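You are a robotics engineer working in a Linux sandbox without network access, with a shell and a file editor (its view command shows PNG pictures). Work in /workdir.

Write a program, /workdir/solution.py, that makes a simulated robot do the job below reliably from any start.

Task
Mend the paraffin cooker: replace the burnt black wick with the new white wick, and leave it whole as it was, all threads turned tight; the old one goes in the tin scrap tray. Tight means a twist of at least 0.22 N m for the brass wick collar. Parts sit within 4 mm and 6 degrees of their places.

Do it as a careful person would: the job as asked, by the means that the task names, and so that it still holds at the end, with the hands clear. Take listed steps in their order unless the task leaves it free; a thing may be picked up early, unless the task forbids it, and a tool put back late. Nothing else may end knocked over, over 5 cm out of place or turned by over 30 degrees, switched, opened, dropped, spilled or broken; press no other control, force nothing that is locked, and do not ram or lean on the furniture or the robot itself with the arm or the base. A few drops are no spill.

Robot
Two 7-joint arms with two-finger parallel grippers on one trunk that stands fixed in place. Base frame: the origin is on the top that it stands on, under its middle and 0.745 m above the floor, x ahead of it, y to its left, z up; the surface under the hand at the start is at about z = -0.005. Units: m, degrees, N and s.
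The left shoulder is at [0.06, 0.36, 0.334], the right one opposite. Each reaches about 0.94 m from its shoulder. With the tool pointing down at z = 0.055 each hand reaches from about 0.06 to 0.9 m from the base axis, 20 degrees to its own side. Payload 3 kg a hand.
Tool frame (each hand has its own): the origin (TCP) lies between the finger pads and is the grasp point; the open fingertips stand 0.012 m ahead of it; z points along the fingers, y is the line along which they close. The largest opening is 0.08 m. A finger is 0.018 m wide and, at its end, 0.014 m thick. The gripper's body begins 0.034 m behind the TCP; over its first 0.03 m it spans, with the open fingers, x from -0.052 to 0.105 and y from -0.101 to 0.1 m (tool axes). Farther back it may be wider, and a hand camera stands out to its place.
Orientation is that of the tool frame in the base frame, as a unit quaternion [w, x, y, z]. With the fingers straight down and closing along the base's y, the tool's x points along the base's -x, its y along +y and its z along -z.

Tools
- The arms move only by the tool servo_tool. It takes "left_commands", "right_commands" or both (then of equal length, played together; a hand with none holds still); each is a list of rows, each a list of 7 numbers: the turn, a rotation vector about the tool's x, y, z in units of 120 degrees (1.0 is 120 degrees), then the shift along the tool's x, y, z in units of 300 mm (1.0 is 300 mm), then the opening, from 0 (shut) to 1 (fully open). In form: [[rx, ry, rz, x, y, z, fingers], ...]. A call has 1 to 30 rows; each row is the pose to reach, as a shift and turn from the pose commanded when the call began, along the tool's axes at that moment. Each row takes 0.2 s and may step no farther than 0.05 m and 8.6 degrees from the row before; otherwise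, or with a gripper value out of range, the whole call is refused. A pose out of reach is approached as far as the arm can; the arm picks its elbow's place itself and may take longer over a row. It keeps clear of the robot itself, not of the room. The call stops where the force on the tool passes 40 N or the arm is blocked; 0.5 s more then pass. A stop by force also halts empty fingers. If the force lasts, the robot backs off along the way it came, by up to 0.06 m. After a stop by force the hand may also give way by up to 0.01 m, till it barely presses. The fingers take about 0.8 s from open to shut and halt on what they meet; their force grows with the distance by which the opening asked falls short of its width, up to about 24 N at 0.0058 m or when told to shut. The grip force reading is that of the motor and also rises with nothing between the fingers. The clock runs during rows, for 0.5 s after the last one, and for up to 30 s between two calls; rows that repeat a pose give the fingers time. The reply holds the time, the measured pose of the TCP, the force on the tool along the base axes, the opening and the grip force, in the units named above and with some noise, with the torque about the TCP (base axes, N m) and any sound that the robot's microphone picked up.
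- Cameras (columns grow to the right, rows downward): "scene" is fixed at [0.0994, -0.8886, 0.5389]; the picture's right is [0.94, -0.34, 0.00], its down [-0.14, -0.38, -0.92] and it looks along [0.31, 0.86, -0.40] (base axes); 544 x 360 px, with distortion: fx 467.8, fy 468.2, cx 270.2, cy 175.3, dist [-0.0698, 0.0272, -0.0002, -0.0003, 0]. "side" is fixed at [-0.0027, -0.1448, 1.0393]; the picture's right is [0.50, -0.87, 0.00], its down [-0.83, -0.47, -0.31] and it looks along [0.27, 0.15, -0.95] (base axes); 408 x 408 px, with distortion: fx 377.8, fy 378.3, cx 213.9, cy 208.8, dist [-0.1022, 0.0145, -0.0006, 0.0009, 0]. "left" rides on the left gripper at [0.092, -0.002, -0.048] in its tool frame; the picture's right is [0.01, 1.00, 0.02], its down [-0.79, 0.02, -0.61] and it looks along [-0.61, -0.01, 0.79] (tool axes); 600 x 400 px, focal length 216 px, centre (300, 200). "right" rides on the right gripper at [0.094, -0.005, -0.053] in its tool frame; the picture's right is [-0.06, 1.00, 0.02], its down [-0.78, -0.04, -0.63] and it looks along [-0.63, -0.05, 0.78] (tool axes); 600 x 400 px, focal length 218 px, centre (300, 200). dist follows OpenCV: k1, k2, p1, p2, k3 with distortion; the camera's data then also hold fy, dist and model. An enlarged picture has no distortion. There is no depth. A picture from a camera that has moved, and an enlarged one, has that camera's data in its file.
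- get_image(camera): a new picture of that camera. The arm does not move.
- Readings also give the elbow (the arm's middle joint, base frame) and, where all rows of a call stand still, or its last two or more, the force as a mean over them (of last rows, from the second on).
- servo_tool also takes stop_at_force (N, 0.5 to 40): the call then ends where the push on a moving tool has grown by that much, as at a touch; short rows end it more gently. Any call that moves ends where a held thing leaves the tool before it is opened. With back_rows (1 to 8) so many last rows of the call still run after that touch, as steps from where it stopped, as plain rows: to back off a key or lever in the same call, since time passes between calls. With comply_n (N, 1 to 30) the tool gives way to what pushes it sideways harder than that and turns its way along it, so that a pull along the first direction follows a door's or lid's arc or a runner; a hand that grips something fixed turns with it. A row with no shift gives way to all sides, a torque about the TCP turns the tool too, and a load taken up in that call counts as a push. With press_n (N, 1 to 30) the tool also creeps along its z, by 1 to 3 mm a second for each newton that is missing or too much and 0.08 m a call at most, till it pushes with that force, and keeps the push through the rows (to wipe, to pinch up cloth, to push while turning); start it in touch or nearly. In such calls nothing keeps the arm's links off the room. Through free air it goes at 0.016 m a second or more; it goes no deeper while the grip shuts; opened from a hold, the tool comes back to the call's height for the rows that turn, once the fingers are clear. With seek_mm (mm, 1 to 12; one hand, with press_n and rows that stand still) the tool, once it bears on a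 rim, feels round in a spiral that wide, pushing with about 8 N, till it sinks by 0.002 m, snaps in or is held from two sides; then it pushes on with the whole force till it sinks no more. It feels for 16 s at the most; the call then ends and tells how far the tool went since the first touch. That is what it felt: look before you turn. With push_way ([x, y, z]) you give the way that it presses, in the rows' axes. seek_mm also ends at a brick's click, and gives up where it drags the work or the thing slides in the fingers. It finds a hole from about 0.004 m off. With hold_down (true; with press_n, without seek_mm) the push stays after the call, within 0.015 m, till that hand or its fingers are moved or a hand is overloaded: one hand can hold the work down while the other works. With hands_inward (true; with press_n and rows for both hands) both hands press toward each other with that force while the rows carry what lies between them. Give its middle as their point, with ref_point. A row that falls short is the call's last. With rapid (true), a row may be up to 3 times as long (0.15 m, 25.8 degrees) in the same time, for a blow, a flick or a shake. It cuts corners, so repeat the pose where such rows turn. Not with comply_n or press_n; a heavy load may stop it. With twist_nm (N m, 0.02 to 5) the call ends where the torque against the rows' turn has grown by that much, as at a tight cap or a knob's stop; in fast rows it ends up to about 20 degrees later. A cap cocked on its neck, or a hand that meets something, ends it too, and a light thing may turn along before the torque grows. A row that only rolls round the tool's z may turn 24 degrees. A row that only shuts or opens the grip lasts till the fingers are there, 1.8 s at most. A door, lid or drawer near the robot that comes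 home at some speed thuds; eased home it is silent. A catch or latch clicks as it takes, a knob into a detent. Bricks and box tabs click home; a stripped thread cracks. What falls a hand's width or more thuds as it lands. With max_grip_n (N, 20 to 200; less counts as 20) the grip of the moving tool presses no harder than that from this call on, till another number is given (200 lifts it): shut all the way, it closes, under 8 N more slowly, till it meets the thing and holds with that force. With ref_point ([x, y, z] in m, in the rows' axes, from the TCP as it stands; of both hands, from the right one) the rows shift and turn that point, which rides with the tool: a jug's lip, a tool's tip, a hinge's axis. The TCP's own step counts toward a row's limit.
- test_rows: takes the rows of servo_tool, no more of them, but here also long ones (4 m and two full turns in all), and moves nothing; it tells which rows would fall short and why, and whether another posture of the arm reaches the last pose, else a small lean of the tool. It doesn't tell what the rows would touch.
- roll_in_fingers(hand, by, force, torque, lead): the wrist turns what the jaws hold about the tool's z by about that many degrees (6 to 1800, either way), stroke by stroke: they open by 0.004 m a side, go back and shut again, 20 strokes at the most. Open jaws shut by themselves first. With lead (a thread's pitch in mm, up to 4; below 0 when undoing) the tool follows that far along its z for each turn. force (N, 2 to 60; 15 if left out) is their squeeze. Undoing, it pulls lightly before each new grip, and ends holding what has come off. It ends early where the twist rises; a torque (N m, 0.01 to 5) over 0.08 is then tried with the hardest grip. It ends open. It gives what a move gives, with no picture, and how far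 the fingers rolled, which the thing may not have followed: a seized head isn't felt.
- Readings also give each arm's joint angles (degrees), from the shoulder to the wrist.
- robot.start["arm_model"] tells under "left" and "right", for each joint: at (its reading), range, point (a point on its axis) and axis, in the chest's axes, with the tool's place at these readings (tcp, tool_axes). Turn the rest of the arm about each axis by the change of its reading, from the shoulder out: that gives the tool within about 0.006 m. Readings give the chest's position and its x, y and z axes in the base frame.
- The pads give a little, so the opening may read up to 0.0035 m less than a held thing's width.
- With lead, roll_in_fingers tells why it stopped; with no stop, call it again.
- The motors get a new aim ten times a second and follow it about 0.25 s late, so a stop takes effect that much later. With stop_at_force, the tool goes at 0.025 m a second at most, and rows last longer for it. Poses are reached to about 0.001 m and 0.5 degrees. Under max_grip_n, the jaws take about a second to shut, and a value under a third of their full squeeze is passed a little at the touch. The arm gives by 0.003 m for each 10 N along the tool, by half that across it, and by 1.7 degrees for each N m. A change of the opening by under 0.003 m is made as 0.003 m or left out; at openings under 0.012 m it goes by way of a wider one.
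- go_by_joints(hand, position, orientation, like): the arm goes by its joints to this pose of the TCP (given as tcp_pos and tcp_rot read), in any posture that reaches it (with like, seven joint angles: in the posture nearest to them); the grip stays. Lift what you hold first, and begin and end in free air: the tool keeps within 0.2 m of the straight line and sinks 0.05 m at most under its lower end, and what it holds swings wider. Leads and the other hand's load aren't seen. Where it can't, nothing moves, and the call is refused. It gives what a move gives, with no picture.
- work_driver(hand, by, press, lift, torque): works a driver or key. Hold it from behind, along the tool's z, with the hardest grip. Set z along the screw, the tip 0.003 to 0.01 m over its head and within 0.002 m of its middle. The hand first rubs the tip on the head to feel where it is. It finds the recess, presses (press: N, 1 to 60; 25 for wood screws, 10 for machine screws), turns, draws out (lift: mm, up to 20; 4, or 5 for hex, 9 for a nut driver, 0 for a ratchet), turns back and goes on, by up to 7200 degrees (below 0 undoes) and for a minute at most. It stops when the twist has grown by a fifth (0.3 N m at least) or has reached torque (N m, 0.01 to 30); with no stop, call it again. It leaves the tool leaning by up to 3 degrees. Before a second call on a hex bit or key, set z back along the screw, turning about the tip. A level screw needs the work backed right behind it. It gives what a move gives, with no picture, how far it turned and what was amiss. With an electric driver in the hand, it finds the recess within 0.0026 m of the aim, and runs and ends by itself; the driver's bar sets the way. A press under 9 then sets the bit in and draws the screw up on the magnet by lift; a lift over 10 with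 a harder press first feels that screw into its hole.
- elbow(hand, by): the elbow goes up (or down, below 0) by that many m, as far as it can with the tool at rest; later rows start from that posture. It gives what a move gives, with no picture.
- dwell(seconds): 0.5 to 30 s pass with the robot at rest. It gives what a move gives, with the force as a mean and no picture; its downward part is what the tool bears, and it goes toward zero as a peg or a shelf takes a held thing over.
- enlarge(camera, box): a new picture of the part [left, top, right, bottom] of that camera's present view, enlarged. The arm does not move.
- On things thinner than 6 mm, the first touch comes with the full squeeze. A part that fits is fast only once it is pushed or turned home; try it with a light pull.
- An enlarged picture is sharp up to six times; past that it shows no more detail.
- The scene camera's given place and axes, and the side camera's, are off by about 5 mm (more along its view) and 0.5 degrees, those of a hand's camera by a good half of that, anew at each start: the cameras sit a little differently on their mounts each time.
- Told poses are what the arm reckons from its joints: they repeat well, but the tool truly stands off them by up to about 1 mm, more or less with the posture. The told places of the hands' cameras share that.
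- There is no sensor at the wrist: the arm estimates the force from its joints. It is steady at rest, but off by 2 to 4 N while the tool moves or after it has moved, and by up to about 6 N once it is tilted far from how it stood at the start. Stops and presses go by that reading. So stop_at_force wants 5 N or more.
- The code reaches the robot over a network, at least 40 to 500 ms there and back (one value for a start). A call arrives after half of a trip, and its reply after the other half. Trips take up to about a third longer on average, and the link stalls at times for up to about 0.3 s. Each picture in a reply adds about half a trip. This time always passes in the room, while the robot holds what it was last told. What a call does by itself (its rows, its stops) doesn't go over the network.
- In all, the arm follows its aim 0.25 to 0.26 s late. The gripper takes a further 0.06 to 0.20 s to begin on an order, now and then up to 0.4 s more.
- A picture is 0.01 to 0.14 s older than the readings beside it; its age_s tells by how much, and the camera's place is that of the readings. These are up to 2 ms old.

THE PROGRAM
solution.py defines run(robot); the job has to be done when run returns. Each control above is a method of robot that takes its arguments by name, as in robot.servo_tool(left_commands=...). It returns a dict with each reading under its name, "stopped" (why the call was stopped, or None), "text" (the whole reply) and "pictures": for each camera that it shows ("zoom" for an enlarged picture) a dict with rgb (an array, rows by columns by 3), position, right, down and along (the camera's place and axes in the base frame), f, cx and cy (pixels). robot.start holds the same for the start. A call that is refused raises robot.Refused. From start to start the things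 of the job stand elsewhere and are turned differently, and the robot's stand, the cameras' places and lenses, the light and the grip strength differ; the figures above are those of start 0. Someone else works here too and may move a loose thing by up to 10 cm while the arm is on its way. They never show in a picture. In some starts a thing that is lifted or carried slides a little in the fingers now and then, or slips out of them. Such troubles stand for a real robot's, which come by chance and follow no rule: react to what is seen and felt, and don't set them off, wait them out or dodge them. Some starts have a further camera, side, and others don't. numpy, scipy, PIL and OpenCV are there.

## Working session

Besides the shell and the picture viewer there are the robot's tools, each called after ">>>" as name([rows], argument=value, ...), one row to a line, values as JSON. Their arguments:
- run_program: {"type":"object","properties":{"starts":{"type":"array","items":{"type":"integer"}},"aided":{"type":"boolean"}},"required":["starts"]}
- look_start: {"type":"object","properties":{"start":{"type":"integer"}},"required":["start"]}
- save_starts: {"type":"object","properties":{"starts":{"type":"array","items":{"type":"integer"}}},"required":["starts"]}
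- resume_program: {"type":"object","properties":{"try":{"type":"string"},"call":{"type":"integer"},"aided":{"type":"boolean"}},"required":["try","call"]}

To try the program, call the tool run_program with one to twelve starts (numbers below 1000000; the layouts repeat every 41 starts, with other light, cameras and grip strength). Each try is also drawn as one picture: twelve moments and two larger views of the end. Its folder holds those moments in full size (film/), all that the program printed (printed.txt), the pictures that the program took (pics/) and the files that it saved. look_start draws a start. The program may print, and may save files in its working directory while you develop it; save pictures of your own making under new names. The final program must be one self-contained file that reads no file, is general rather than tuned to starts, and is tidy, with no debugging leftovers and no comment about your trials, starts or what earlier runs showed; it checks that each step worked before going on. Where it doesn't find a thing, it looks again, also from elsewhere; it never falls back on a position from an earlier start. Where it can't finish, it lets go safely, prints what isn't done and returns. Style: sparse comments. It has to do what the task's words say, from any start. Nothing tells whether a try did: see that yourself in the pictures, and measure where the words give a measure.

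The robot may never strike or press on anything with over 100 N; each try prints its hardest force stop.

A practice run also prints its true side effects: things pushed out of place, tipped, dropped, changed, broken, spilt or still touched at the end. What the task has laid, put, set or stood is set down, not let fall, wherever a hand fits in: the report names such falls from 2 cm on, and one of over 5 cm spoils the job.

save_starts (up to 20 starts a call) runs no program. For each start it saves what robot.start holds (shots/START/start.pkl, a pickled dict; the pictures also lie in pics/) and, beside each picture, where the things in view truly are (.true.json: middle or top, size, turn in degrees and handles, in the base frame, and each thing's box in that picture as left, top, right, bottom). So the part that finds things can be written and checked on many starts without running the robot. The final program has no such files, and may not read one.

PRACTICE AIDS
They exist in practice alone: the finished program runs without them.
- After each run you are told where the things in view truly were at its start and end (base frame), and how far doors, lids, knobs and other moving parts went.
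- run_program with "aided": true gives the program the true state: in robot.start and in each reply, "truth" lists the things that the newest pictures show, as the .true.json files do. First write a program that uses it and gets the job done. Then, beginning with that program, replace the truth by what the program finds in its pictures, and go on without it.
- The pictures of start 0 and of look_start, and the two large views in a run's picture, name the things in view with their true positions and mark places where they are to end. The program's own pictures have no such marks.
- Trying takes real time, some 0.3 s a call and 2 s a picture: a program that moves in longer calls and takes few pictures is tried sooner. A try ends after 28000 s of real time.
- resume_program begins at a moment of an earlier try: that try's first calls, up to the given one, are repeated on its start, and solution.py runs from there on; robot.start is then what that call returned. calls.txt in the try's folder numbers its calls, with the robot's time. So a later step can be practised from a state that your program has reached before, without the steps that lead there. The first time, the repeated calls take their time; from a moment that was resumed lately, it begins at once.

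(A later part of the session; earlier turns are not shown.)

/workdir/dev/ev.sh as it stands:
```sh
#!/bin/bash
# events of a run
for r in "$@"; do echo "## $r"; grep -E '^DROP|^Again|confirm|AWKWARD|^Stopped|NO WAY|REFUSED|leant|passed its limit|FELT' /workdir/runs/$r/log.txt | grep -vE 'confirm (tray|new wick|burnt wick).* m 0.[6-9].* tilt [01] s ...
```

```bash
cd /workdir && cat src/g_job.py
```

```text
# ---------------------------------------------------------------- the job

class Looker(Bench):
    """Keeps the bench's record true to what the cameras show."""

    def go(self, goal):
        legs, rows = self.detour(goal), 8 if self.inside(self.arm.shoulder, OVERHANG) < 0.25 else 18
        if legs is None: note('NO WAY', np.round(self.arm.polar(goal), 2)); state(self, 999)  #dev
        for pose, bulge in legs or ():
            if self.arm.move(pose, 0.025 if self.load else 0.036, bulge, rows):
                self.balk(goal)
        if legs is None:
            self.balk(goal)
        self.follow()

    def balk(self, pose):
        self.shunned.append((self.arm, pose))
        raise Again

    def follow(self):
        if self.load:
            self.load.pose = self.arm.pose @ inv(self.grip)

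    def rest(self, arm):
        self.arm = arm
        self.go(self.resting_pose(arm))
        arm.idle = arm.bodies(arm.pose)

    def use(self, arm):
        if arm is not self.arm:
            self.rest(self.arm)
            self.arm = arm

    def tour(self, point, distance, but, frame=None):
        """Pictures of the point from up to three sides."""
        seen, views = [], []
        while len(views) < 3 and len(seen) < 5:
            pose = self.vantage(point, distance, but, seen)
            if pose is None:
                break
            seen.append(pose)
            try:
                self.go(pose)
            except Lost:
                raise
            except Again:
                continue
            views.append(self.arm.look(frame))
        return views

    def pictures(self, *where):
        """A tour by the arm at work and, if that shows too little, by the other."""
        views = self.tour(*where)
        if len(views) < 3 and not self.load:
            self.use(next(arm for arm in self.arms if arm is not self.arm))
            views += self.tour(*where)
        return views

    def size_up(self, cooker):
        for body in (self.tank, self.fittings, *self.parts):
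            body.scale = cooker.scale
        self.tank.pose = self.fittings.pose = cooker.pose
        for part in self.built[2:]:
            part.pose = self.seat(part)

    def overview(self):
        """From high up, roughly: the cooker, the leaflet and the table's edges."""
        views = [arm.look() for arm in self.arms]
        for ahead, height, pitch in ((0.33, 0.45, 28), (0.38, 0.42, 38), (0.3, 0.52, 20)):
            for arm in self.arms:
                arm.move(raised(arm.pose, 0.4))
                arm.move(shift(ahead, arm.pose[1, 3], height) @ facing(0, pitch))
                arm.idle = arm.bodies(arm.pose)
            views += [arm.look() for arm in self.arms]
            cooker = calibrate(views[2:], Body(COOKER, find_cooker(views[2:]), 1.03), 0.04, 0.05)
            others = [cooker, Body(MOUNTS)]
            self.leaflet = find_leaflet(views, cooker.pose[:3, 3], others)
            note('overview', match(views[2:], cooker, (), 0.002), match(views, self.leaflet, others, 0.002))  #dev
            if min(match(views[2:], cooker, (), 0.002), match(views, self.leaflet, others, 0.002)) > 0.3:
                self.size_up(cooker)
                feet = np.vstack([cooker.skin, self.leaflet.skin]) * [1, 1, 0] + self.level * UP
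                self.edges = find_table(views, feet, others + [self.leaflet])
                return views
        raise Trouble("the cooker and its leaflet aren't in sight")

    def survey(self):
        views, close = self.overview(), []
        self.rest(self.arms[1])
        for arm in self.arms:
            self.use(arm)
            close += self.tour(self.stand.middle, 0.26, self.built)
        cooker = calibrate(views[2:] + close, Body(COOKER, self.tank.pose, self.tank.scale), 0.01, 0.015)
        self.size_up(cooker)
        for body in (self.stand, self.casing, self.fittings):
            others = self.covers(body, self.stand if body is self.stand else None)
            body.pose = fit(close, swivel(close, body, 180 / body.folds, others), (0, 0, 0, 0, 0, 2), others).pose
        for part in (self.stand, self.casing):
            part.yaw = wrap(bearing((inv(self.fittings.pose) @ part.pose)[:, 0]), 360 / part.folds)
        self.size_up(cooker.at(self.fittings.pose))
        cooker = calibrate(views[2:] + close, joined(*self.built), 0, 0)
        note('cooker', match(close, cooker), self.stand.yaw, self.casing.yaw, [e[1] for e in self.edges])  #dev
        if match(close, cooker) < 0.45:
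            raise Trouble("the cooker doesn't look as expected")
        self.size_up(cooker)
        self.heading, self.missing = bearing(self.tank.pose[:, 0]), [self.tray, self.wick]
        while self.missing:
            self.find(self.missing[0], views + close)
        self.book()

    def settle(self, views, body, guess):
        """The guess at a thing's place, made to fit the pictures, and how well it does."""
        others = self.whole(body)[1]
        if body in self.parts:
            found = anyhow(views, guess, others)
            flat = found.rested(self.level)
            propped = abs(found.nearest(others)) < 0.004 and found.skin[:, 2].min() > self.level - 0.004
            if not propped or apart(flat.pose, found.pose) < 0.012:
                found = on_level(views, flat, 0.004, others, 0.001)
            if found.nearest(others) < -0.004:
                return 0, found
        else:
            found = on_level(views, guess, 0.016, others)
        if body is self.tank:
            fittings = swivel(views, self.fittings.at(found.pose), 60, others + [self.tank.at(found.pose)])
            found = on_level(views, found.at(fittings.pose), 0, others)
        if body is self.tray:
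            found = stretch(views, found, others, 0.05)
        shown, full = (sum(len(view.outline(found, others, framed)[0]) for view in views) for framed in (True, False))
        mark = min(match(views, found, others), match([view.without(others) for view in views], found, others) + 0.18)
        return mark * min(shown / full * max(len(views) / 1.3, 2), 1), found

    def haunts(self, body, near, reach, step):
        """Sets of turns and spots at which a thing may be: on the table, on the cooker or propped up."""
        table = self.spots(step, 0.035 if body is self.tray else 0.008, body)
        table = table[norm(table - near) < reach]
        yield turns("z", bearing(body.pose[:, 0]) + np.arange(0, 360 / body.folds if body.folds > 1 else 1, 12)), table
        if body in self.parts:
            disc, every = grid(span(0.09, step), span(0.09, step), [0]), tipped(range(0, 181, 12))
            deck = self.tank.world(48 * UP) + disc
            yield tipped(body.rests), np.vstack([table, deck[norm(disc) < 0.09]])
            yield every, np.vstack([deck[norm(disc) < (0.025 if z else 0.09)] + z * UP for z in np.arange(0, 0.125, step)])
            yield every, grid(span(0.14, step), span(0.14, step), [0]) + near

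    def search(self, views, body, near, reach):
        """Where the pictures may have a thing, one place after another."""
        whole, others = self.whole(body)
        if body in self.parts and self.aboard(body) and match(views, body.at(self.seat(body)), others, 0.002) > SURE:
            yield body.at(self.seat(body))
        wiped, step, guesses = [view.without(others) for view in views[:4]], max(0.004, 0.1 * body.radius), []
        for ways, spots in self.haunts(body, near, reach, step):
            poses, scores = scan(wiped, whole, ways, spots, step / 2, others)
            hits = [whole.at(poses[k]) for k in peaks(spots, scores, 20, 0.02)]
            hits = [hit for hit in hits if body not in self.parts or hit.nearest(others) > -2 * step]
            guesses = sorted(guesses + [self.settle(views, body, hit) for hit in hits[:3]], key=lambda guess: guess[0])
            searched(body, views, guesses[::-1])  #dev
            if guesses and guesses[-1][0] > 0.38:
                yield guesses[-1][1]
                guesses = [guess for guess in guesses if norm(guess[1].middle - guesses[-1][1].middle) > 0.01]
        yield from (found for mark, found in guesses[-1:] if mark > 0.25)

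    def confirm(self, body, guess):
        """Go close to where a thing seems to be and record how it lies, if it is there."""
        before = body.at(body.pose)
        self.put(body, guess)
        near = [body, self.tray] + self.built * self.aboard(body)
        views = self.pictures(guess.middle, 0.13 + 1.3 * body.radius, near, guess.skin)
        mark, found = self.settle(views, body, guess) if views else (0, guess)
        confirmed(self, body, views, found, mark)  #dev
        self.put(body, found if mark > SURE else before)
        if mark > SURE and body in self.parts:
            self.sort_out(body)
        return mark > SURE

    def sort_out(self, part):
        """Tell from its pose whether a part is on its seat or in the tray."""
        off = inv(self.seat(part)) @ part.pose
        part.seated = (norm(off[:2, 3]) < 0.003 and abs(off[2, 3]) < (0.008 if part is self.collar else 0.0025)
                       and tilt(off) < 4 and not (part.folds and abs(wrap(bearing(off[:, 0]), 360 / part.folds)) > 5))
        part.away = part is self.burnt and np.all(abs(self.tray.local(part.middle)) < [45, 35, 34])
        if part.seated:
            part.pose = self.seat(part)
        elif apart(part.rested(self.level).pose, part.pose) < 0.004:
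            part.pose = part.rested(self.level).pose

    def find(self, body, views=()):
        """Look for a thing in these pictures, then round its last place and then farther off."""
        last = np.r_[(self.tank if views else body).middle[:2], self.level]
        around = np.vstack([last + radius * way(np.arange(30, 390, 60)) for radius in (0.22, 0.45)])
        around = around[(self.inside(around) > 0) & (around[:, 0] > 0)]
        for point, distance in [(last, 0.7)] * bool(views) + [(last, 0.27), (last, 0.38)] + [(p, 0.3) for p in around]:
            for guess in self.search(views or self.pictures(point, distance, self.covers()), body, point, 0.8 * distance):
                if self.confirm(body, guess):
                    return self.missing.remove(body)
            views = ()
        raise Trouble("something that the job needs is nowhere to be seen")

    def see(self, body, view=None, reach=0.012):
        """Bring a thing's place up to date from a close picture."""
        view = view or self.arm.look(self.frame(body))
        body = self.tank if body in self.built else body
        whole, others = self.whole(body)
        found = on_level([view], whole, reach, others, 0.001 * (body is self.tank))
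        mark = match([view], found, others)
        seen(self, view, body, whole, found, mark, others)  #dev
        if mark < (SURE if body in self.parts else 0.3):
            raise Again(body)
        self.put(body, found)

    def see_seated(self, part, views):
        others = self.covers(part)
        found = fit(views, part, (0.0004, 0.0004, 0.0004, 0.5, 0.5, 0.5), others, reaches=(0.001, 0.0005))
        note('  seated', part.name, match(views, found, others), len(views[0].outline(part, others)[0]), apart(found.pose, part.pose) * 1000, off(part.name, part))  #dev
        return match(views, found, others) > SURE and norm(found.middle - part.middle) < 0.0025

    def see_collar(self, stroke=0):
        """The collar's height and, by the filler cap, how far the tank has followed a stroke."""
        view = self.arm.look(self.frame(self.tank))
        self.see(self.tank, view, 0.006)
        if stroke:
            others = self.covers(self.fittings)
            cap = swivel([view], self.fittings.at(self.tank.pose @ rot("z", -stroke / 2)), abs(stroke) / 2 + 8, others)
            cap = fit([view], cap, (0, 0, 0, 0, 0, 2), others)
            note('  cap', match([view], cap, others, 0.001), bearing(cap.pose[:, 0]))  #dev
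            if match([view], cap, others, 0.001) < 0.3:
                raise Again(self.tank)
            self.move_cooker(cap.pose)
        others = self.covers(self.collar)
        collar = slide([view], self.collar.at(shift(z=0.006) @ self.seat(self.collar)), (0, 0, 0.008), others)
        self.collar.pose = fit([view], collar, (0.0003, 0.0003, 0.002, 0, 0, 0), others).pose
        note('  cap z', (self.collar.pose - self.seat(self.collar))[2, 3] * 1000, match([view], self.collar, others))  #dev

    def frame(self, *bodies):
        """Points that a picture of these things should take in."""
        bodies = [body for body in bodies if body]
        bodies += [self.tank] * any(body in self.built for body in bodies)
        return np.vstack([body.skin + 0.012 * way(a) for body in bodies for a in (0, 120, 240)])

    def see_load(self, view):
        """The load can slide and swing between the pads."""
        self.follow()
        tool, others, found = self.arm.pose, self.covers(self.load), self.load
        for step, angle, count in ((0.002, 4, 7), (0.0007, 1.3, 3)):
            moves = [shift(x, 0, z) @ rot("y", a) for x, z, a in grid(*[span(count, 1)] * 3) * [step, step, angle]]
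            found = best_move([view], found, tool @ np.array(moves) @ inv(tool), 0.7 * step, others)
        found = fit([view], found, (0.002, 0.0003, 0.002, 0.1, 2, 0.1), others, tool)
        kept = fit([view], self.load, (0.0004, 0.0003, 0.0004, 0.1, 1, 0.1), others, tool)
        found = likelier([view], kept, found, others)
        held(self, view, found, match([view], found, others), found is kept)  #dev
        self.grip = inv(found.pose) @ tool
        self.follow()


class Mender(Looker):
    def __init__(self, arms):
        super().__init__(arms)
        self.part, self.clear, self.fumbles = self.stand, 0.0, 0
        self.screwed, self.tight = 0.0, False

    def creep(self, goal, force, pace=0.005):
        if self.arm.move(goal, pace, stop_at_force=force):
            self.balk(goal)
        self.follow()

    def approach(self, part, grip):
        """Bring the open fingers round the part."""
        expected, out = part.pose, part.way_out(part.pose @ grip)
        self.go(shift(*part.rise() * out) @ part.pose @ grip)
        self.see(part)
        if apart(expected, part.pose) > 0.008:
            raise Again
        self.arm.jaws(part.opening)
        for distance in (part.rise() - 0.01, 0):
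            self.creep(shift(*distance * out) @ part.pose @ grip, 9)

    def clasp(self, part):
        self.arm.jaws(0)
        if not -0.004 < self.arm.width - part.thick < (0.007 if part.awkward else 0.0025):
            raise Again(part)

    def take(self, part, grip):
        arm, rise = self.arm, part.rise(self.aboard(part))
        self.approach(part, grip)
        if part is self.collar and part.seated:
            self.unscrew()
            grip = inv(part.pose) @ arm.pose
        else:
            self.clasp(part)
        x, _, z = (inv(part.pose @ grip) @ arm.pose)[:3, 3]
        self.load, self.grip, part.seated = part, grip @ shift(x, 0, z), False
        self.fumbles, self.clear = 0, arm.pose[2, 3] + rise
        self.creep(shift(z=rise) @ arm.aim, 25)

    def lower(self, part, goal, base):
        """Carry the load to its goal, which moves with the base, and bring it down there."""
        arm, seating = self.arm, base is self.tank
        relative = inv(base.pose) @ goal if base else None
        heights = [part.rise(seating)] + seating * [part.metres(part.snug) + 0.008]
        self.go(shift(z=heights[0]) @ goal @ self.grip)
        self.clear = arm.pose[2, 3]
        for height in heights:
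            self.creep(shift(z=height) @ goal @ self.grip, 8)
            view = arm.look(self.frame(part, base))
            self.see_load(view)
            if base:
                self.see(base, view)
                goal = base.pose @ relative
            if seating and height == heights[0] and len(self.built) > 2: self.see_seated(self.built[2], [view])  #dev
            above = shift(z=height - 0.005) @ goal @ self.grip
            if apart(arm.pose, above) > 0.015:
                raise Again
            self.creep(above, 8, 0.004)
        short = 0.003 if seating and part is not self.collar else 0.009 if seating or part.awkward else 0.005
        for feel in (False, True)[:1 + seating]:
            if feel:
                arm.feel_way_in()
            else:
                arm.move(goal @ self.grip, 0.002, stop_at_force=7)
            self.follow()
            self.see_load(arm.look(self.frame(part, base)))
            note('down', part.name, (part.pose - goal)[:3, 3] * 1000, tilt(part.pose), 'FELT' * feel)  #dev
            if (part.pose - goal)[2, 3] < short and tilt(inv(goal) @ part.pose) < (12 if part.awkward else 5):
                return goal
        self.balk(arm.pose)

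    def let_go(self):
        arm, part = self.arm, self.part
        self.load = self.grip = None
        arm.jaws(arm.opening or max(part.opening, arm.width + 0.006))
        arm.move(shift(*(part.rise() + 0.01) * part.way_out(arm.pose)) @ arm.aim, 0.015)
        arm.jaws(WIDE)

    def carry(self, part, base=None):
        """Move the part onto the tank, into the tray or, with no base, out of the way."""
        if self.load and (self.load is not part or self.fumbles > 1):
            part, base = self.load, None
        part, base, arm, grip, goal = self.choose(part, base)
        note('==', part.name, name_of(base), arm.side, round(180 - tilt(grip)), goal[:2, 3], 'AWKWARD' * part.awkward, round(tilt(part.pose)), '->', round(tilt(goal)), round(time.process_time()))  #dev
        self.use(arm)
        self.part = part
        if not self.load:
            self.take(part, grip)
            if apart(grip, self.grip) > 0.005:
                return
        goal = self.lower(part, goal, base)
        self.load = self.grip = None
        part.seated, part.away = base is self.tank, base is (self.tray if part is self.burnt else None)
        part.pose = self.seat(part) if part.seated else goal
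        part.places.append(part.middle)
        if part.seated and part is self.collar:
            return self.start_thread()
        self.let_go()
        if tilt(goal) > 1:
            return self.missing.append(part)
        view = arm.look(self.frame(part))
        self.see(part, view)
        if part.seated and not self.see_seated(part, [view]):
            raise Again(part)

    def twist(self, degrees, firmness=0.0, phase=0.0):
        """A clockwise stroke on the collar, bearing down with that share of the grip's force.

        Returns how far the hand and the tank turned. The fingers end open.
        """
        arm, collar, before = self.arm, self.collar, self.tank.pose
        point = collar.world(collar.tips * UP) + 0.012 * UP
        if norm(point[:2] - arm.aim[:2, 3]) < 0.0015:
            point[:2] = arm.aim[:2, 3]
        yaws = self.swing(point)
        degrees = np.clip(degrees + phase, -np.ptp(yaws), np.ptp(yaws))
        yaws = yaws[abs(yaws - degrees - yaws.mean()) < np.ptp(yaws) / 2 + 1]
        caps = np.array([self.tank.at(before @ rot("z", -t * degrees)).world(CAP) for t in (0, 0.5, 1)]) - point
        start = shift(*point) @ facing(yaws[np.argmin(way(yaws) @ caps[0])])
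        self.turn_to(start @ rot("z", phase))
        self.clasp(collar)
        push, degrees = firmness * arm.reading("finger_force"), degrees - phase
        arm.roll(degrees, 8 if abs(degrees) > 25 else 2, -LEAD * degrees / 360, push)
        note('stroke', degrees, push, None)  #dev
        arm.jaws(collar.opening)
        self.turn_to(shift(z=0.1 if np.any(caps @ start[:3, 0] < -0.015) else 0.004) @ start)
        self.see_collar(degrees)
        return degrees, wrap(bearing((inv(self.tank.pose) @ before)[:, 0]) - degrees / 2) + degrees / 2

    def turn_to(self, pose):
        """Swing the open fingers round the collar."""
        arm = self.arm
        if (arm.move(raised(arm.aim, pose[2, 3]), 0.02) or arm.roll(arm.yaw - arm.polar(pose)[3], 20, stop_at_force=15)
                or arm.move(raised(pose, arm.aim[2, 3])) or arm.move(pose, 0.005, stop_at_force=10)):
            raise Again
        arm.raise_elbow()

    def face_tank(self, heading):
        """Lift the tank a little by its tight collar and turn it."""
        for _ in range(4):
            off = wrap(bearing(self.tank.pose[:, 0]) - heading)
            if abs(off) > 6:
                self.twist(off, -0.25)

    def unscrew(self):
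        """Turn the collar till it lifts without the tank, and end holding it."""
        arm, collar, yaw, turned_by, tries = self.arm, self.collar, self.arm.yaw, 0, 0
        while turned_by < 2500 and tries < 8:
            if not turned_by:
                self.face_tank(self.heading)
                self.twist(-20, 0.4, -4.5 * (tries % 5))
                tries += 1
            stroke, spun = self.twist(-200 if turned_by else -40)
            turned_by = turned_by - stroke if spun > -10 else 0
            if turned_by > 1150:
                screwed = shift(*collar.world(collar.tips * UP) + 0.012 * UP) @ facing(yaw)
                self.turn_to(screwed)
                self.clasp(collar)
                arm.move(shift(z=0.006) @ screwed, 0.002, stop_at_force=8)
                self.see_collar()
                if (collar.pose - self.seat(collar))[2, 3] > 0.0075:
                    return
                arm.move(screwed, 0.002, stop_at_force=15)
                arm.jaws(collar.opening)
        raise Trouble("the collar doesn't come off")

    def start_thread(self):
        arm = self.arm
        self.tight, self.screwed = False, np.clip(arm.yaw - self.swing(arm.pose[:3, 3])[0], 0, 190)
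        arm.roll(self.screwed, 8, -LEAD * self.screwed / 360, 6)
        arm.jaws(self.collar.opening)

    def tighten(self):
        """Screw the collar down till it drags the tank round, which takes more than the twist asked for."""
        collar, spun = self.collar, 0
        if self.arm.opening == WIDE:
            _, _, arm, grip, _ = self.choose(collar, None)
            self.use(arm)
            self.part = collar
            self.approach(collar, grip)
        while spun < 4 and self.screwed < 1700:
            stroke, followed = self.twist(np.clip(850 - self.screwed, 56, 190), 0.15)
            self.screwed, spun = self.screwed + stroke, max(spun + followed - 1, 0)
        if (collar.pose - self.seat(collar))[2, 3] > 0.002:
            self.let_go()
            return self.carry(collar)
        self.face_tank(self.heading + 8)
        spun = 0
        for phase in np.arange(14) * 9 % 22.5:
            spun += self.twist(12, 0.35, phase)[1]
            if spun > 10:
                break
        if spun > 3 or any(self.resists() for _ in range(3)):
            self.tight = abs(wrap(bearing(self.tank.pose[:, 0]) - self.heading)) < 22
            self.let_go()

    def resists(self):
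        self.clasp(self.collar)
        stopped = self.arm.roll(12, 1.5, twist_nm=0.3)
        self.arm.jaws(self.collar.opening)
        return stopped

    def inspect(self):
        """Look the finished cooker and the tray over."""
        views = self.pictures(self.spreader.middle, 0.24, self.built, self.frame(self.stand))
        if views:
            self.see(self.tank, views[0])
            self.missing += [part for part in self.parts[:3] if not self.see_seated(part, views)]
        self.missing += [body for body in (self.tray, self.burnt) if not self.confirm(body, body)]
        return self.burnt.away and not self.missing

    def back_off(self, event):
        """Get the hand free after a setback, and note what to look for."""
        self.follow()
        self.fumbles += 1
        self.missing += [body for body in event.args if body not in self.missing]
        if isinstance(event, Lost):
            self.missing.append(self.part)
            self.load = None
            if not self.part.seated:
                self.part.pose = shift(*self.part.middle[:2], self.level)
        if self.load:
            self.arm.move(raised(self.arm.pose, self.clear), 0.005)
            self.follow()
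        elif self.arm.opening < WIDE:
            self.let_go()

    def undone(self):
        """What is left to do, in order, as (words, action)."""
        jobs = [(f"take off the {part.name}", functools.partial(self.carry, part))
                for part in self.parts[:6] if self.burnt.seated and not part.away]
        if not self.burnt.away:
            jobs.append(("put the burnt wick in the tray", functools.partial(self.carry, self.burnt, self.tray)))
        for part in [self.wick] + self.parts[5::-1]:
            if self.burnt.seated or not part.seated:
                jobs.append((f"fit the {part.name}", functools.partial(self.carry, part, self.tank)))
            if part is self.collar and not self.tight:
                jobs.append(("tighten the collar", self.tighten))
        return jobs

    def work(self):
        """One step of the job; true once it is all done."""
        if self.heading is None:
            self.survey()
        elif self.missing:
            self.find(self.missing[0])
        elif self.undone():
            self.undone()[0][1]()
        else:
            return self.inspect()

    def leave(self):
        """Put down what is held and take the hands away."""
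        if self.load:
            self.carry(self.load)
        elif self.arm.opening < WIDE:
            self.let_go()
        if self.edges:
            self.rest(self.arm)
        return True

    def persist(self, step, most):
        event = None
        for _ in range(most):
            try:
                if event:
                    self.back_off(event)
                event = None
                if step():
                    return
            except Again as setback:
                again(self, self.part, setback)  #dev
                event = setback
        raise Trouble("too many steps went wrong")


def run(robot):
    readings = dict(robot.start)
    mender = Mender([Arm(robot, side, readings) for side in ("left", "right")])
    for step, most in ((mender.work, 90), (mender.leave, 4)):
        try:
            mender.persist(step, most)
        except Trouble as trouble:
            print(f"Stopped: {trouble}.")
    if mender.undone():
        print("Not done:", "; ".join(words for words, _ in mender.undone()) + ".")
```

```bash
cd /workdir && cat dev/tip.py dev/drop.py dev/log.py; for r in 13 17 18 19 20 24; do ./dev/ev.sh 027_start$r | uniq | head -14; wc -l runs/027_start$r/log.txt; tail -2 runs/027_start$r/log.txt | cut -c1-200; done
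```

```text
# practice only: tip parked parts over to exercise the recovery
TIP = dict(names=None)
_lower = Mender.lower
def _lower3(self, part, goal, base):
    if TIP['names'] is None:
        k = int(abs(self.tank.pose[0, 3]) * 1e6); TIP['rng'] = np.random.default_rng(k)
        TIP['names'] = {'inner sleeve', str(TIP['rng'].choice(['collar', 'collar', 'outer sleeve', 'casing', 'flame spreader']))}
    if base is None and part.name in TIP['names']:
        arm = self.arm; top = shift(z=0.12) @ goal @ self.grip
        self.go(top); pitch = arm.polar(top)[5]
        want = part.brinks[0] + 20 + (45 if part in (self.collar, self.spreader) and TIP['rng'].random() < 0.7 else 0)
        for w, z, yaw in itertools.product((want, want - 15, want - 30, want - 45), (-0.06, -0.03, 0, 0.04), range(0, 360, 30)):
            T = shift(*top[:3, 3] + z * UP) @ facing(arm.yaw + yaw, pitch + w)
            if arm.posture(T)[3] > 0.01 and self.room(arm, T[None], part.opening, part, self.grip)[0] > 0.01 and self.route(arm, top, T, part, self.grip):
                TIP['names'].remove(part.name)
                self.go(T); arm.jaws(part.opening); note('DROP', part.name, w, np.round(arm.pose[:3, 3] * 1000))
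                arm.move(shift(z=0.05) @ arm.aim); arm.jaws(0)
    return _lower(self, part, goal, base)
Mender.lower = _lower3

# practice only: let parts go in mid-air to exercise the recovery
DROP = dict(left=None, done=set(), rng=None)
_take, _play = Mender.take, Arm.play
def _take3(self, part, grip):
    DROP['left'] = None
    _take(self, part, grip)
    if DROP['rng'] is None: DROP['rng'] = np.random.default_rng(int(abs(self.tank.pose[0, 3]) * 1e6))
    if part.name not in DROP['done'] and (not self.burnt.seated or DROP['rng'].random() < 0.5):
        DROP['left'], DROP['part'] = int(DROP['rng'].integers(2, 16)), part.name
def _play3(self, poses, **o):
    if DROP['left'] is not None and self.opening == 0 and not o:
        if DROP['left'] < len(poses):
            k, DROP['left'] = DROP['left'], None
            DROP['done'].add(DROP['part'])
            steps = (inv(self.aim) @ poses)[:k + 3]
            rows = [[*map(float, np.r_[turn_of(s) / 120, s[:3, 3] / 0.3]), 0.0 if i < k else min((self.width + 0.008) / WIDE, 1.0)] for i, s in enumerate(steps)]
            self.call('servo_tool', **{self.side + '_commands': rows + rows[-1:] * 2})
            self.aim = self.pose
            note('DROP', DROP['part'], np.round(self.pose[:3, 3] * 1000))
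            self.jaws(0)
        else:
            DROP['left'] -= len(poses)
    elif self.opening: DROP['left'] = None
    return _play(self, poses, **o)
Mender.take, Arm.play = _take3, _play3

# ---- development logging
import pickle, time, traceback, os, builtins
LOG = {'n': 0, 'truth': {}}
_LOGF = open('log.txt', 'w', buffering=1)
np.set_printoptions(precision=3, suppress=True, linewidth=200)
def note(*a):
    builtins.print(*[round(float(x), 2) if isinstance(x, (float, np.floating)) else x for x in a], file=_LOGF)
def print(*a):
    note(*a); builtins.print(*a)
TRUE = {'pot stand': 'black pot stand', 'flame spreader': 'flame spreader', 'casing': 'orange burner casing', 'outer sleeve': 'flanged outer sleeve',
        'inner sleeve': 'narrow inner sleeve', 'collar': 'brass wick collar', 'burnt wick': 'burnt black wick', 'new wick': 'new white wick',
        'tank': 'green paraffin cooker tank', 'tray': 'tin scrap tray'}
def name_of(b):
    return None if b is None else getattr(b, 'name', None) or ('tray' if b.shape is TRAY else 'tank')
def off(name, b):
    t = LOG['truth'].get(TRUE.get(name))
    if not t or t['n'] < LOG['n']: return ''
    c = t.get('centre') or t['top']
    s = 'err %s' % np.round((b.middle[:2] - c[:2]) * 1000, 1)
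    if 'foot_top_z' in t: s += ' z %.1f' % ((b.skin[:, 2].min() - t['foot_top_z'][0]) * 1000)
    if b.folds: s += ' yaw %.1f' % wrap(bearing(b.pose[:, 0]) - t['yaw'], 360 / b.folds)
    s += ' tilt %s' % t.get('tilt')
    k = LOG['truth'].get(TRUE['collar'])
    if name == 'tank' and k and k['n'] >= LOG['n']: s += ' tankyaw %d rel %d cz %s' % (t['yaw'], wrap(k['yaw'] - t['yaw']), k.get('foot_top_z'))
    return s
def paint(view, body, others, col):
    if not hasattr(view, 'im'): view.im = np.ascontiguousarray((255 * (view.rgb[..., ::-1] / 255.) ** 0.65).astype('u1'))
    for u in view.project(body.world(view.outline(body, others)[0][:, :3])) - 0.5:
        cv2.circle(view.im, (int(u[0] * 16), int(u[1] * 16)), 8, col, -1, cv2.LINE_AA, 4)
    cv2.imwrite('o%03d.jpg' % view.n, view.im[::-1, ::-1])
def state(self, n):
    pickle.dump(dict(parts=[(p.pose, p.seated, p.yaw) for p in self.parts], flags=[(p.away, p.awkward) for p in self.parts], shunned=[(a.side, T) for a, T in self.shunned],
                     more=dict(heading=self.heading, tight=self.tight, screwed=self.screwed), tank=self.tank.pose, scale=self.tank.scale, tray=self.tray.pose, trayscale=self.tray.scale,
                     leaflet=(self.leaflet.pose, self.leaflet.scale), edges=self.edges, load=name_of(self.load), grip=self.grip,
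                     arm=self.arm.side, fix=[a.fix for a in self.arms], readings={k: v for k, v in self.arm.readings.items() if k != 'pictures'}), open('s%03d.pkl' % n, 'wb'))
def seen(self, view, first, whole, found, mark, others):
    note('  see v%d' % view.n, name_of(first), 'm', mark, 'moved', np.round((found.pose - whole.pose)[:2, 3] * 1000, 1), turn_of(inv(whole.pose) @ found.pose)[2], off(name_of(first), found))
    paint(view, found, others, (0, 255, 255)); state(self, view.n)
def held(self, view, found, mark, kept):
    a, b = inv(self.arm.pose) @ found.pose, inv(self.grip)
    note('  held v%d' % view.n, 'm', mark, 'slip' if kept else 'SLIP', np.round((a - b)[:3, 3] * 1000, 1), np.round(turn_of(a @ inv(b)), 1), off(found.name, found))
    paint(view, found, self.covers(self.load), (255, 255, 0)); state(self, view.n)
def confirmed(self, body, views, found, mark):
    note('  confirm', name_of(body), [v.n for v in views], 'm', mark, np.round(found.middle * 1000), 'tilt', round(tilt(found.pose)), 'scale', float(found.scale), off(name_of(body), found))
    for v in views: paint(v, found, self.whole(body)[1], (0, 255, 255))
    if views: state(self, views[-1].n)
def searched(body, views, guesses):
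    note('search', name_of(body), 'v%d-%d' % (views[0].n, views[-1].n), [(round(m, 2), np.round(g.middle * 1000).astype(int).tolist(), round(tilt(g.pose))) for m, g in guesses[:3]], round(time.process_time()))
def again(self, part, event):
    where = [f.name for f in traceback.extract_tb(event.__traceback__)][1:]
    note('Again', part.name, type(event).__name__, [name_of(b) for b in event.args], '/'.join(w for w in where[1:] if w[0] != '_'), round(self.arm.readings['clock']))
_call, _view, _send = Arm.call, Arm.view, Arm.send
def _call2(self, name, **a):
    r = _call(self, name, **a)
    t = r.get('truth') or []
    if isinstance(t, dict): t = t.get('things', [])
    if r.get('pictures'):
        for x in t: LOG['truth'][x['name']] = dict(x, n=LOG['n'] + 1)
    ex = [l for l in r['text'].split('\n') if not l.startswith(('left_', 'right_', 'chest', 'clock', 'truth', 'stops so')) and not (l.startswith("['stops so") and len(l) < 50) and 'allow a turn' not in l]
    if ex and name not in ('get_image', 'enlarge'): note('      !', ' | '.join(l.split('; the commanded')[0] for l in ex))
    return r
def _view2(self, picture):
    v = _view(self, picture)
    LOG['n'] += 1; v.n = LOG['n']
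    d = {k: w for k, w in picture.items() if k != 'rgb'}
    d.update(jpg=cv2.imencode('.png', picture['rgb'][..., ::-1])[1], side=self.side, pose=self.pose, width=self.width,
             fix=self.fix.copy(), T=dict(LOG['truth']), clock=self.readings['clock'])
    pickle.dump(d, open('v%03d.pkl' % v.n, 'wb'))
    return v
def _send2(self, steps, **o):
    try:
        return _send(self, steps, **o)
    finally:
        T = self.pose; q = self.polar(T); el, wr, roll, slack = self.posture(T)
        note('    %6.1f %s n%2d' % (self.readings['clock'], self.side[0], len(steps)), np.round(T[:3, 3] * 1000, 1), 'yaw %.1f lean %.1f %.1f' % (q[3], q[4], q[5]),
             'F', self.reading('ft_force'), 'tz %.2f' % self.reading('torque')[2], 'w %.1f %.0f' % (self.width * 1000, self.reading('finger_force')),
             'el %.2f sl %.2f' % (norm(el - self.reading('elbow')), slack), ' '.join('%s=%s' % kv for kv in o.items() if kv[0] != 'push_way'))
Arm.call, Arm.view, Arm.send = _call2, _view2, _send2
## 027_start13
DROP casing 65 [ 423 -276 145.]
Again casing Lost [] jaws/send 295
 confirm casing v31 m 0.85 [ 490 -310 36.] tilt 90 err [0.4 0 ] z 9.9 yaw -0.4 tilt 90
Stopped: no hand can move the casing.
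110 runs/027_start13/log.txt
     357.8 r n20 [ 251.8 -589.8  593.5] yaw -50.1 lean 0.1 -0.0 F [ 2.1  0.4 -1. ] tz -0.12 w 79.9 0 el 0.07 sl 0.11 
Not done: take off the casing; take off the outer sleeve; take off the inner sleeve; take off the collar; put the burnt wick in the tray; fit the new wick; fit the collar; tighten the collar; fit the 
## 027_start17
DROP outer sleeve 85 [ 445 -275 215.]
Again outer sleeve Lost [] jaws/send 302
 confirm outer sleeve v35 m 0.74 [409 -76 31.] tilt 0 err [ 0.5 -0.2] z -0.6 tilt 0
DROP inner sleeve 44 [ 346 -475 106.]
Again inner sleeve Lost [] jaws/send 402
 confirm inner sleeve v46 m 0.65 [ 352 -453 13.] tilt 90 err [0.9 0.4] z 5.4 tilt 91
== inner sleeve None right 45 [ 0.34 -0.46] AWKWARD 90 -> 0 114
Again casing Again [] take/approach 1236
786 runs/027_start17/log.txt
    1425.0 r n20 [ 252.8 -589.8  594.2] yaw -50.2 lean -0.2 0.1 F [-1.2 -2.  -3.1] tz -0.19 w 80.0 0 el 0.13 sl 0.11 
      ! right hand out of reach, approached as far as the arm can: row 1
## 027_start18
DROP casing 65 [ 131 -126 114.]
Again casing Lost [] jaws/send 276
 confirm casing v31 m 0.89 [ 45 -93 31.] tilt 0 err [-0 -0.4] z -0.3 yaw -0.2 tilt 0
DROP inner sleeve 44 [ 571 -450 106.]
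Again inner sleeve Lost [] jaws/send 481
 confirm inner sleeve v46 m 0.15 [ 579 -383 17.] tilt 90 err [14.3 9.9] z 7.7 tilt 91
 confirm inner sleeve v52 m 0.14 [ 554 -401 31.] tilt 0 err [-10.8 -8.4] z 7.2 tilt 91
 confirm inner sleeve v55 m 0.09 [ 575 -381 16.] tilt 90 err [10 12.3] z 7.0 tilt 91
 confirm inner sleeve v64 m 0.1 [ 575 -380 17.] tilt 90 err [ 9.5 13.2] z 7.2 tilt 91
 confirm inner sleeve v70 m 0.59 [ 565 -392 15.] tilt 90 err [0.2 0.8] z 5.5 tilt 91
== inner sleeve None right 110 [ 0.572 -0.491] AWKWARD 90 -> 90 334
Again inner sleeve Lost [] take/clasp/jaws/send 769
 confirm inner sleeve v77 m 0.63 [ 499 -378 15.] tilt 90 err [0.2 0.9] z 5.6 tilt 91
818 runs/027_start18/log.txt
    1709.9 l n 1 [ 144.9 -124.6  102.8] yaw -119.7 lean -0.1 0.1 F [0.3 1.2 1.7] tz -0.17 w 69.0 0 el 0.02 sl 0.06 
    1711.5 l n 5 [ 145.6 -123.8   92.5] yaw -120.4 lean -0.1 0.2 F [0.3 0.6 0.1] tz -0.13 w 69.0 0 el 0.02 sl 0.05 stop_at_force=9
## 027_start19
DROP inner sleeve 44 [ 295 -600 101.]
Again inner sleeve Lost [] jaws/send 400
 confirm inner sleeve v39 m 0.09 [ 319 -626 9.] tilt 90 err [11.4 9.4] z 6.9 tilt 91
 confirm inner sleeve v45 m 0.1 [ 300 -635 22.] tilt 180 err [-8.4 -0.4] z 7.0 tilt 91
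 confirm inner sleeve v51 m 0.61 [ 309 -635 8.] tilt 90 err [ 1.1 -0.2] z 6.0 tilt 91
== inner sleeve None right 45 [ 0.3 -0.62] AWKWARD 90 -> 0 212
489 runs/027_start19/log.txt
  see v102 burnt wick m 0.89 moved [ 0.2 -0.2] -0.0 err [0.2 0.8] z 0.1 tilt 0
== burnt wick None right 28 [0.095 0.125]  0 -> 0 772
## 027_start20
DROP casing 65 [194 28 115.]
Again casing Lost [] jaws/send 268
 confirm casing v31 m 0.87 [ 84 196 36.] tilt 90 err [0.4 1 ] z 28.1 yaw -0.0 tilt 90
== casing None left 140 [0.372 0.429] AWKWARD 90 -> 90 97
Again casing Lost [] take/creep 348
 confirm casing v38 m 0.8 [ 67 215 37.] tilt 90 err [0.2 0.3] z 25.7 yaw 0.1 tilt 90
== casing None left 140 [0.372 0.429] AWKWARD 90 -> 90 126
NO WAY [ 0.22 -80.27 -0.25 -83.52 -10.58 49.51]
Again casing Again [] take/approach/go/balk 388
== casing None left 140 [0.372 0.429] AWKWARD 90 -> 90 127
NO WAY [ 0.22 -80.27 -0.25 -83.52 -10.58 49.51]
Again casing Again [] take/approach/go/balk 388
== casing None left 150 [0.372 0.411] AWKWARD 90 -> 90 129
649 runs/027_start20/log.txt
  held v168 m 0.83 slip [-0.3 -0.2 -0.3] [ 0.  -0.2  0. ] err [0.2 0.8] z 0.5 tilt 0
  see v168 tray m 0.94 moved [1.  0.5] 0.69 err [-3.6  1.7] z -0.4 yaw -1.3 tilt 0
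## 027_start24
DROP casing 65 [ 420 -702 107.]
Again casing Lost [] jaws/send 279
 confirm casing v31 m 0.9 [ 473 -679 24.] tilt 0 err [0.1 0.4] z 0.3 yaw 0.2 tilt 0
DROP inner sleeve 44 [ 394 -475 100.]
Again inner sleeve Lost [] jaws/send 450
 confirm inner sleeve v46 m 0.61 [ 399 -527 8.] tilt 90 err [-0.2 0.7] z 1.7 tilt 90
== inner sleeve None right 75 [ 0.364 -0.472] AWKWARD 90 -> 90 151
 confirm inner sleeve v55 m 0.19 [ 427 -664 18.] tilt 81 err [ 43.8 -166.1] z 13.3 tilt 91
 confirm inner sleeve v61 m 0.1 [ 381 -493 21.] tilt 0 err [-1.7 5.4] z 5.9 tilt 91
 confirm inner sleeve v67 m 0.56 [ 383 -498 7.] tilt 90 err [0.3 0.1] z 5.8 tilt 91
== inner sleeve None right 80 [ 0.397 -0.437] AWKWARD 90 -> 90 284
 confirm inner sleeve v76 m 0.55 [ 420 -460 7.] tilt 90 err [0.1 0.5] z 5.9 tilt 91
== inner sleeve None right 65 [ 0.34 -0.46] AWKWARD 90 -> 0 309
825 runs/027_start24/log.txt
    1692.4 r n17 [ 331.  -418.5  429.4] yaw -48.2 lean -0.1 12.1 F [-0.5  0.1  0.8] tz 0.02 w 80.0 0 el 0.09 sl 0.08 
      ! right hand out of reach, approached as far as the arm can: row 1
```

```bash
cd /workdir && for r in 13 17 18 19 20 24; do stat -c '%y %n' runs/027_start$r/v001.pkl runs/027_start$r/log.txt; cat runs/027_start$r/printed.txt | tail -3; done; dmesg 2>/dev/null | tail -8; grep '^==' runs/027_start19/log.txt; nproc
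```

```text
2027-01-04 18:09:05.087660007 +0000 runs/027_start13/v001.pkl
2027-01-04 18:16:10.919311913 +0000 runs/027_start13/log.txt
Stopped: no hand can move the casing.
Not done: take off the casing; take off the outer sleeve; take off the inner sleeve; take off the collar; put the burnt wick in the tray; fit the new wick; fit the collar; tighten the collar; fit the inner sleeve; fit the outer sleeve; fit the casing; fit the flame spreader; fit the pot stand.
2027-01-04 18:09:03.157623676 +0000 runs/027_start17/v001.pkl
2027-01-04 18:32:04.947352152 +0000 runs/027_start17/log.txt
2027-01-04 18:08:42.298316957 +0000 runs/027_start18/v001.pkl
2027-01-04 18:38:43.639368969 +0000 runs/027_start18/log.txt
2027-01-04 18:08:40.136875251 +0000 runs/027_start19/v001.pkl
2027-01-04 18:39:14.931370288 +0000 runs/027_start19/log.txt
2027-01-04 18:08:41.740725588 +0000 runs/027_start20/v001.pkl
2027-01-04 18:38:43.363368957 +0000 runs/027_start20/log.txt
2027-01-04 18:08:42.672684104 +0000 runs/027_start24/v001.pkl
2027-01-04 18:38:43.898460750 +0000 runs/027_start24/log.txt
== pot stand None left 7 [0.47  0.325]  0 -> 0 56
== flame spreader None left 0 [ 0.32  -0.325]  0 -> 0 64
== casing None right 14 [ 0.52 -0.6 ]  0 -> 0 69
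== outer sleeve None left 0 [0.42 0.05]  0 -> 0 75
== inner sleeve None right 28 [ 0.295 -0.6  ]  0 -> 0 79
== inner sleeve None right 45 [ 0.3  -0.62] AWKWARD 90 -> 0 212
== collar None left 0 [0.545 0.1  ]  0 -> 0 214
== burnt wick None left 14 [0.295 0.025]  0 -> 0 345
== burnt wick None left 14 [0.32 0.1 ]  0 -> 0 372
== burnt wick None right 0 [0.32  0.175]  0 -> 0 401
== burnt wick None right 14 [0.37  0.125]  0 -> 0 433
== burnt wick None right 21 [0.245 0.   ]  0 -> 0 465
== burnt wick None right 28 [ 0.295 -0.425]  0 -> 0 590
== burnt wick None right 28 [0.12  0.075]  0 -> 0 709
== burnt wick None right 28 [0.12  0.025]  0 -> 0 738
== burnt wick None right 28 [0.095 0.125]  0 -> 0 772
2
```

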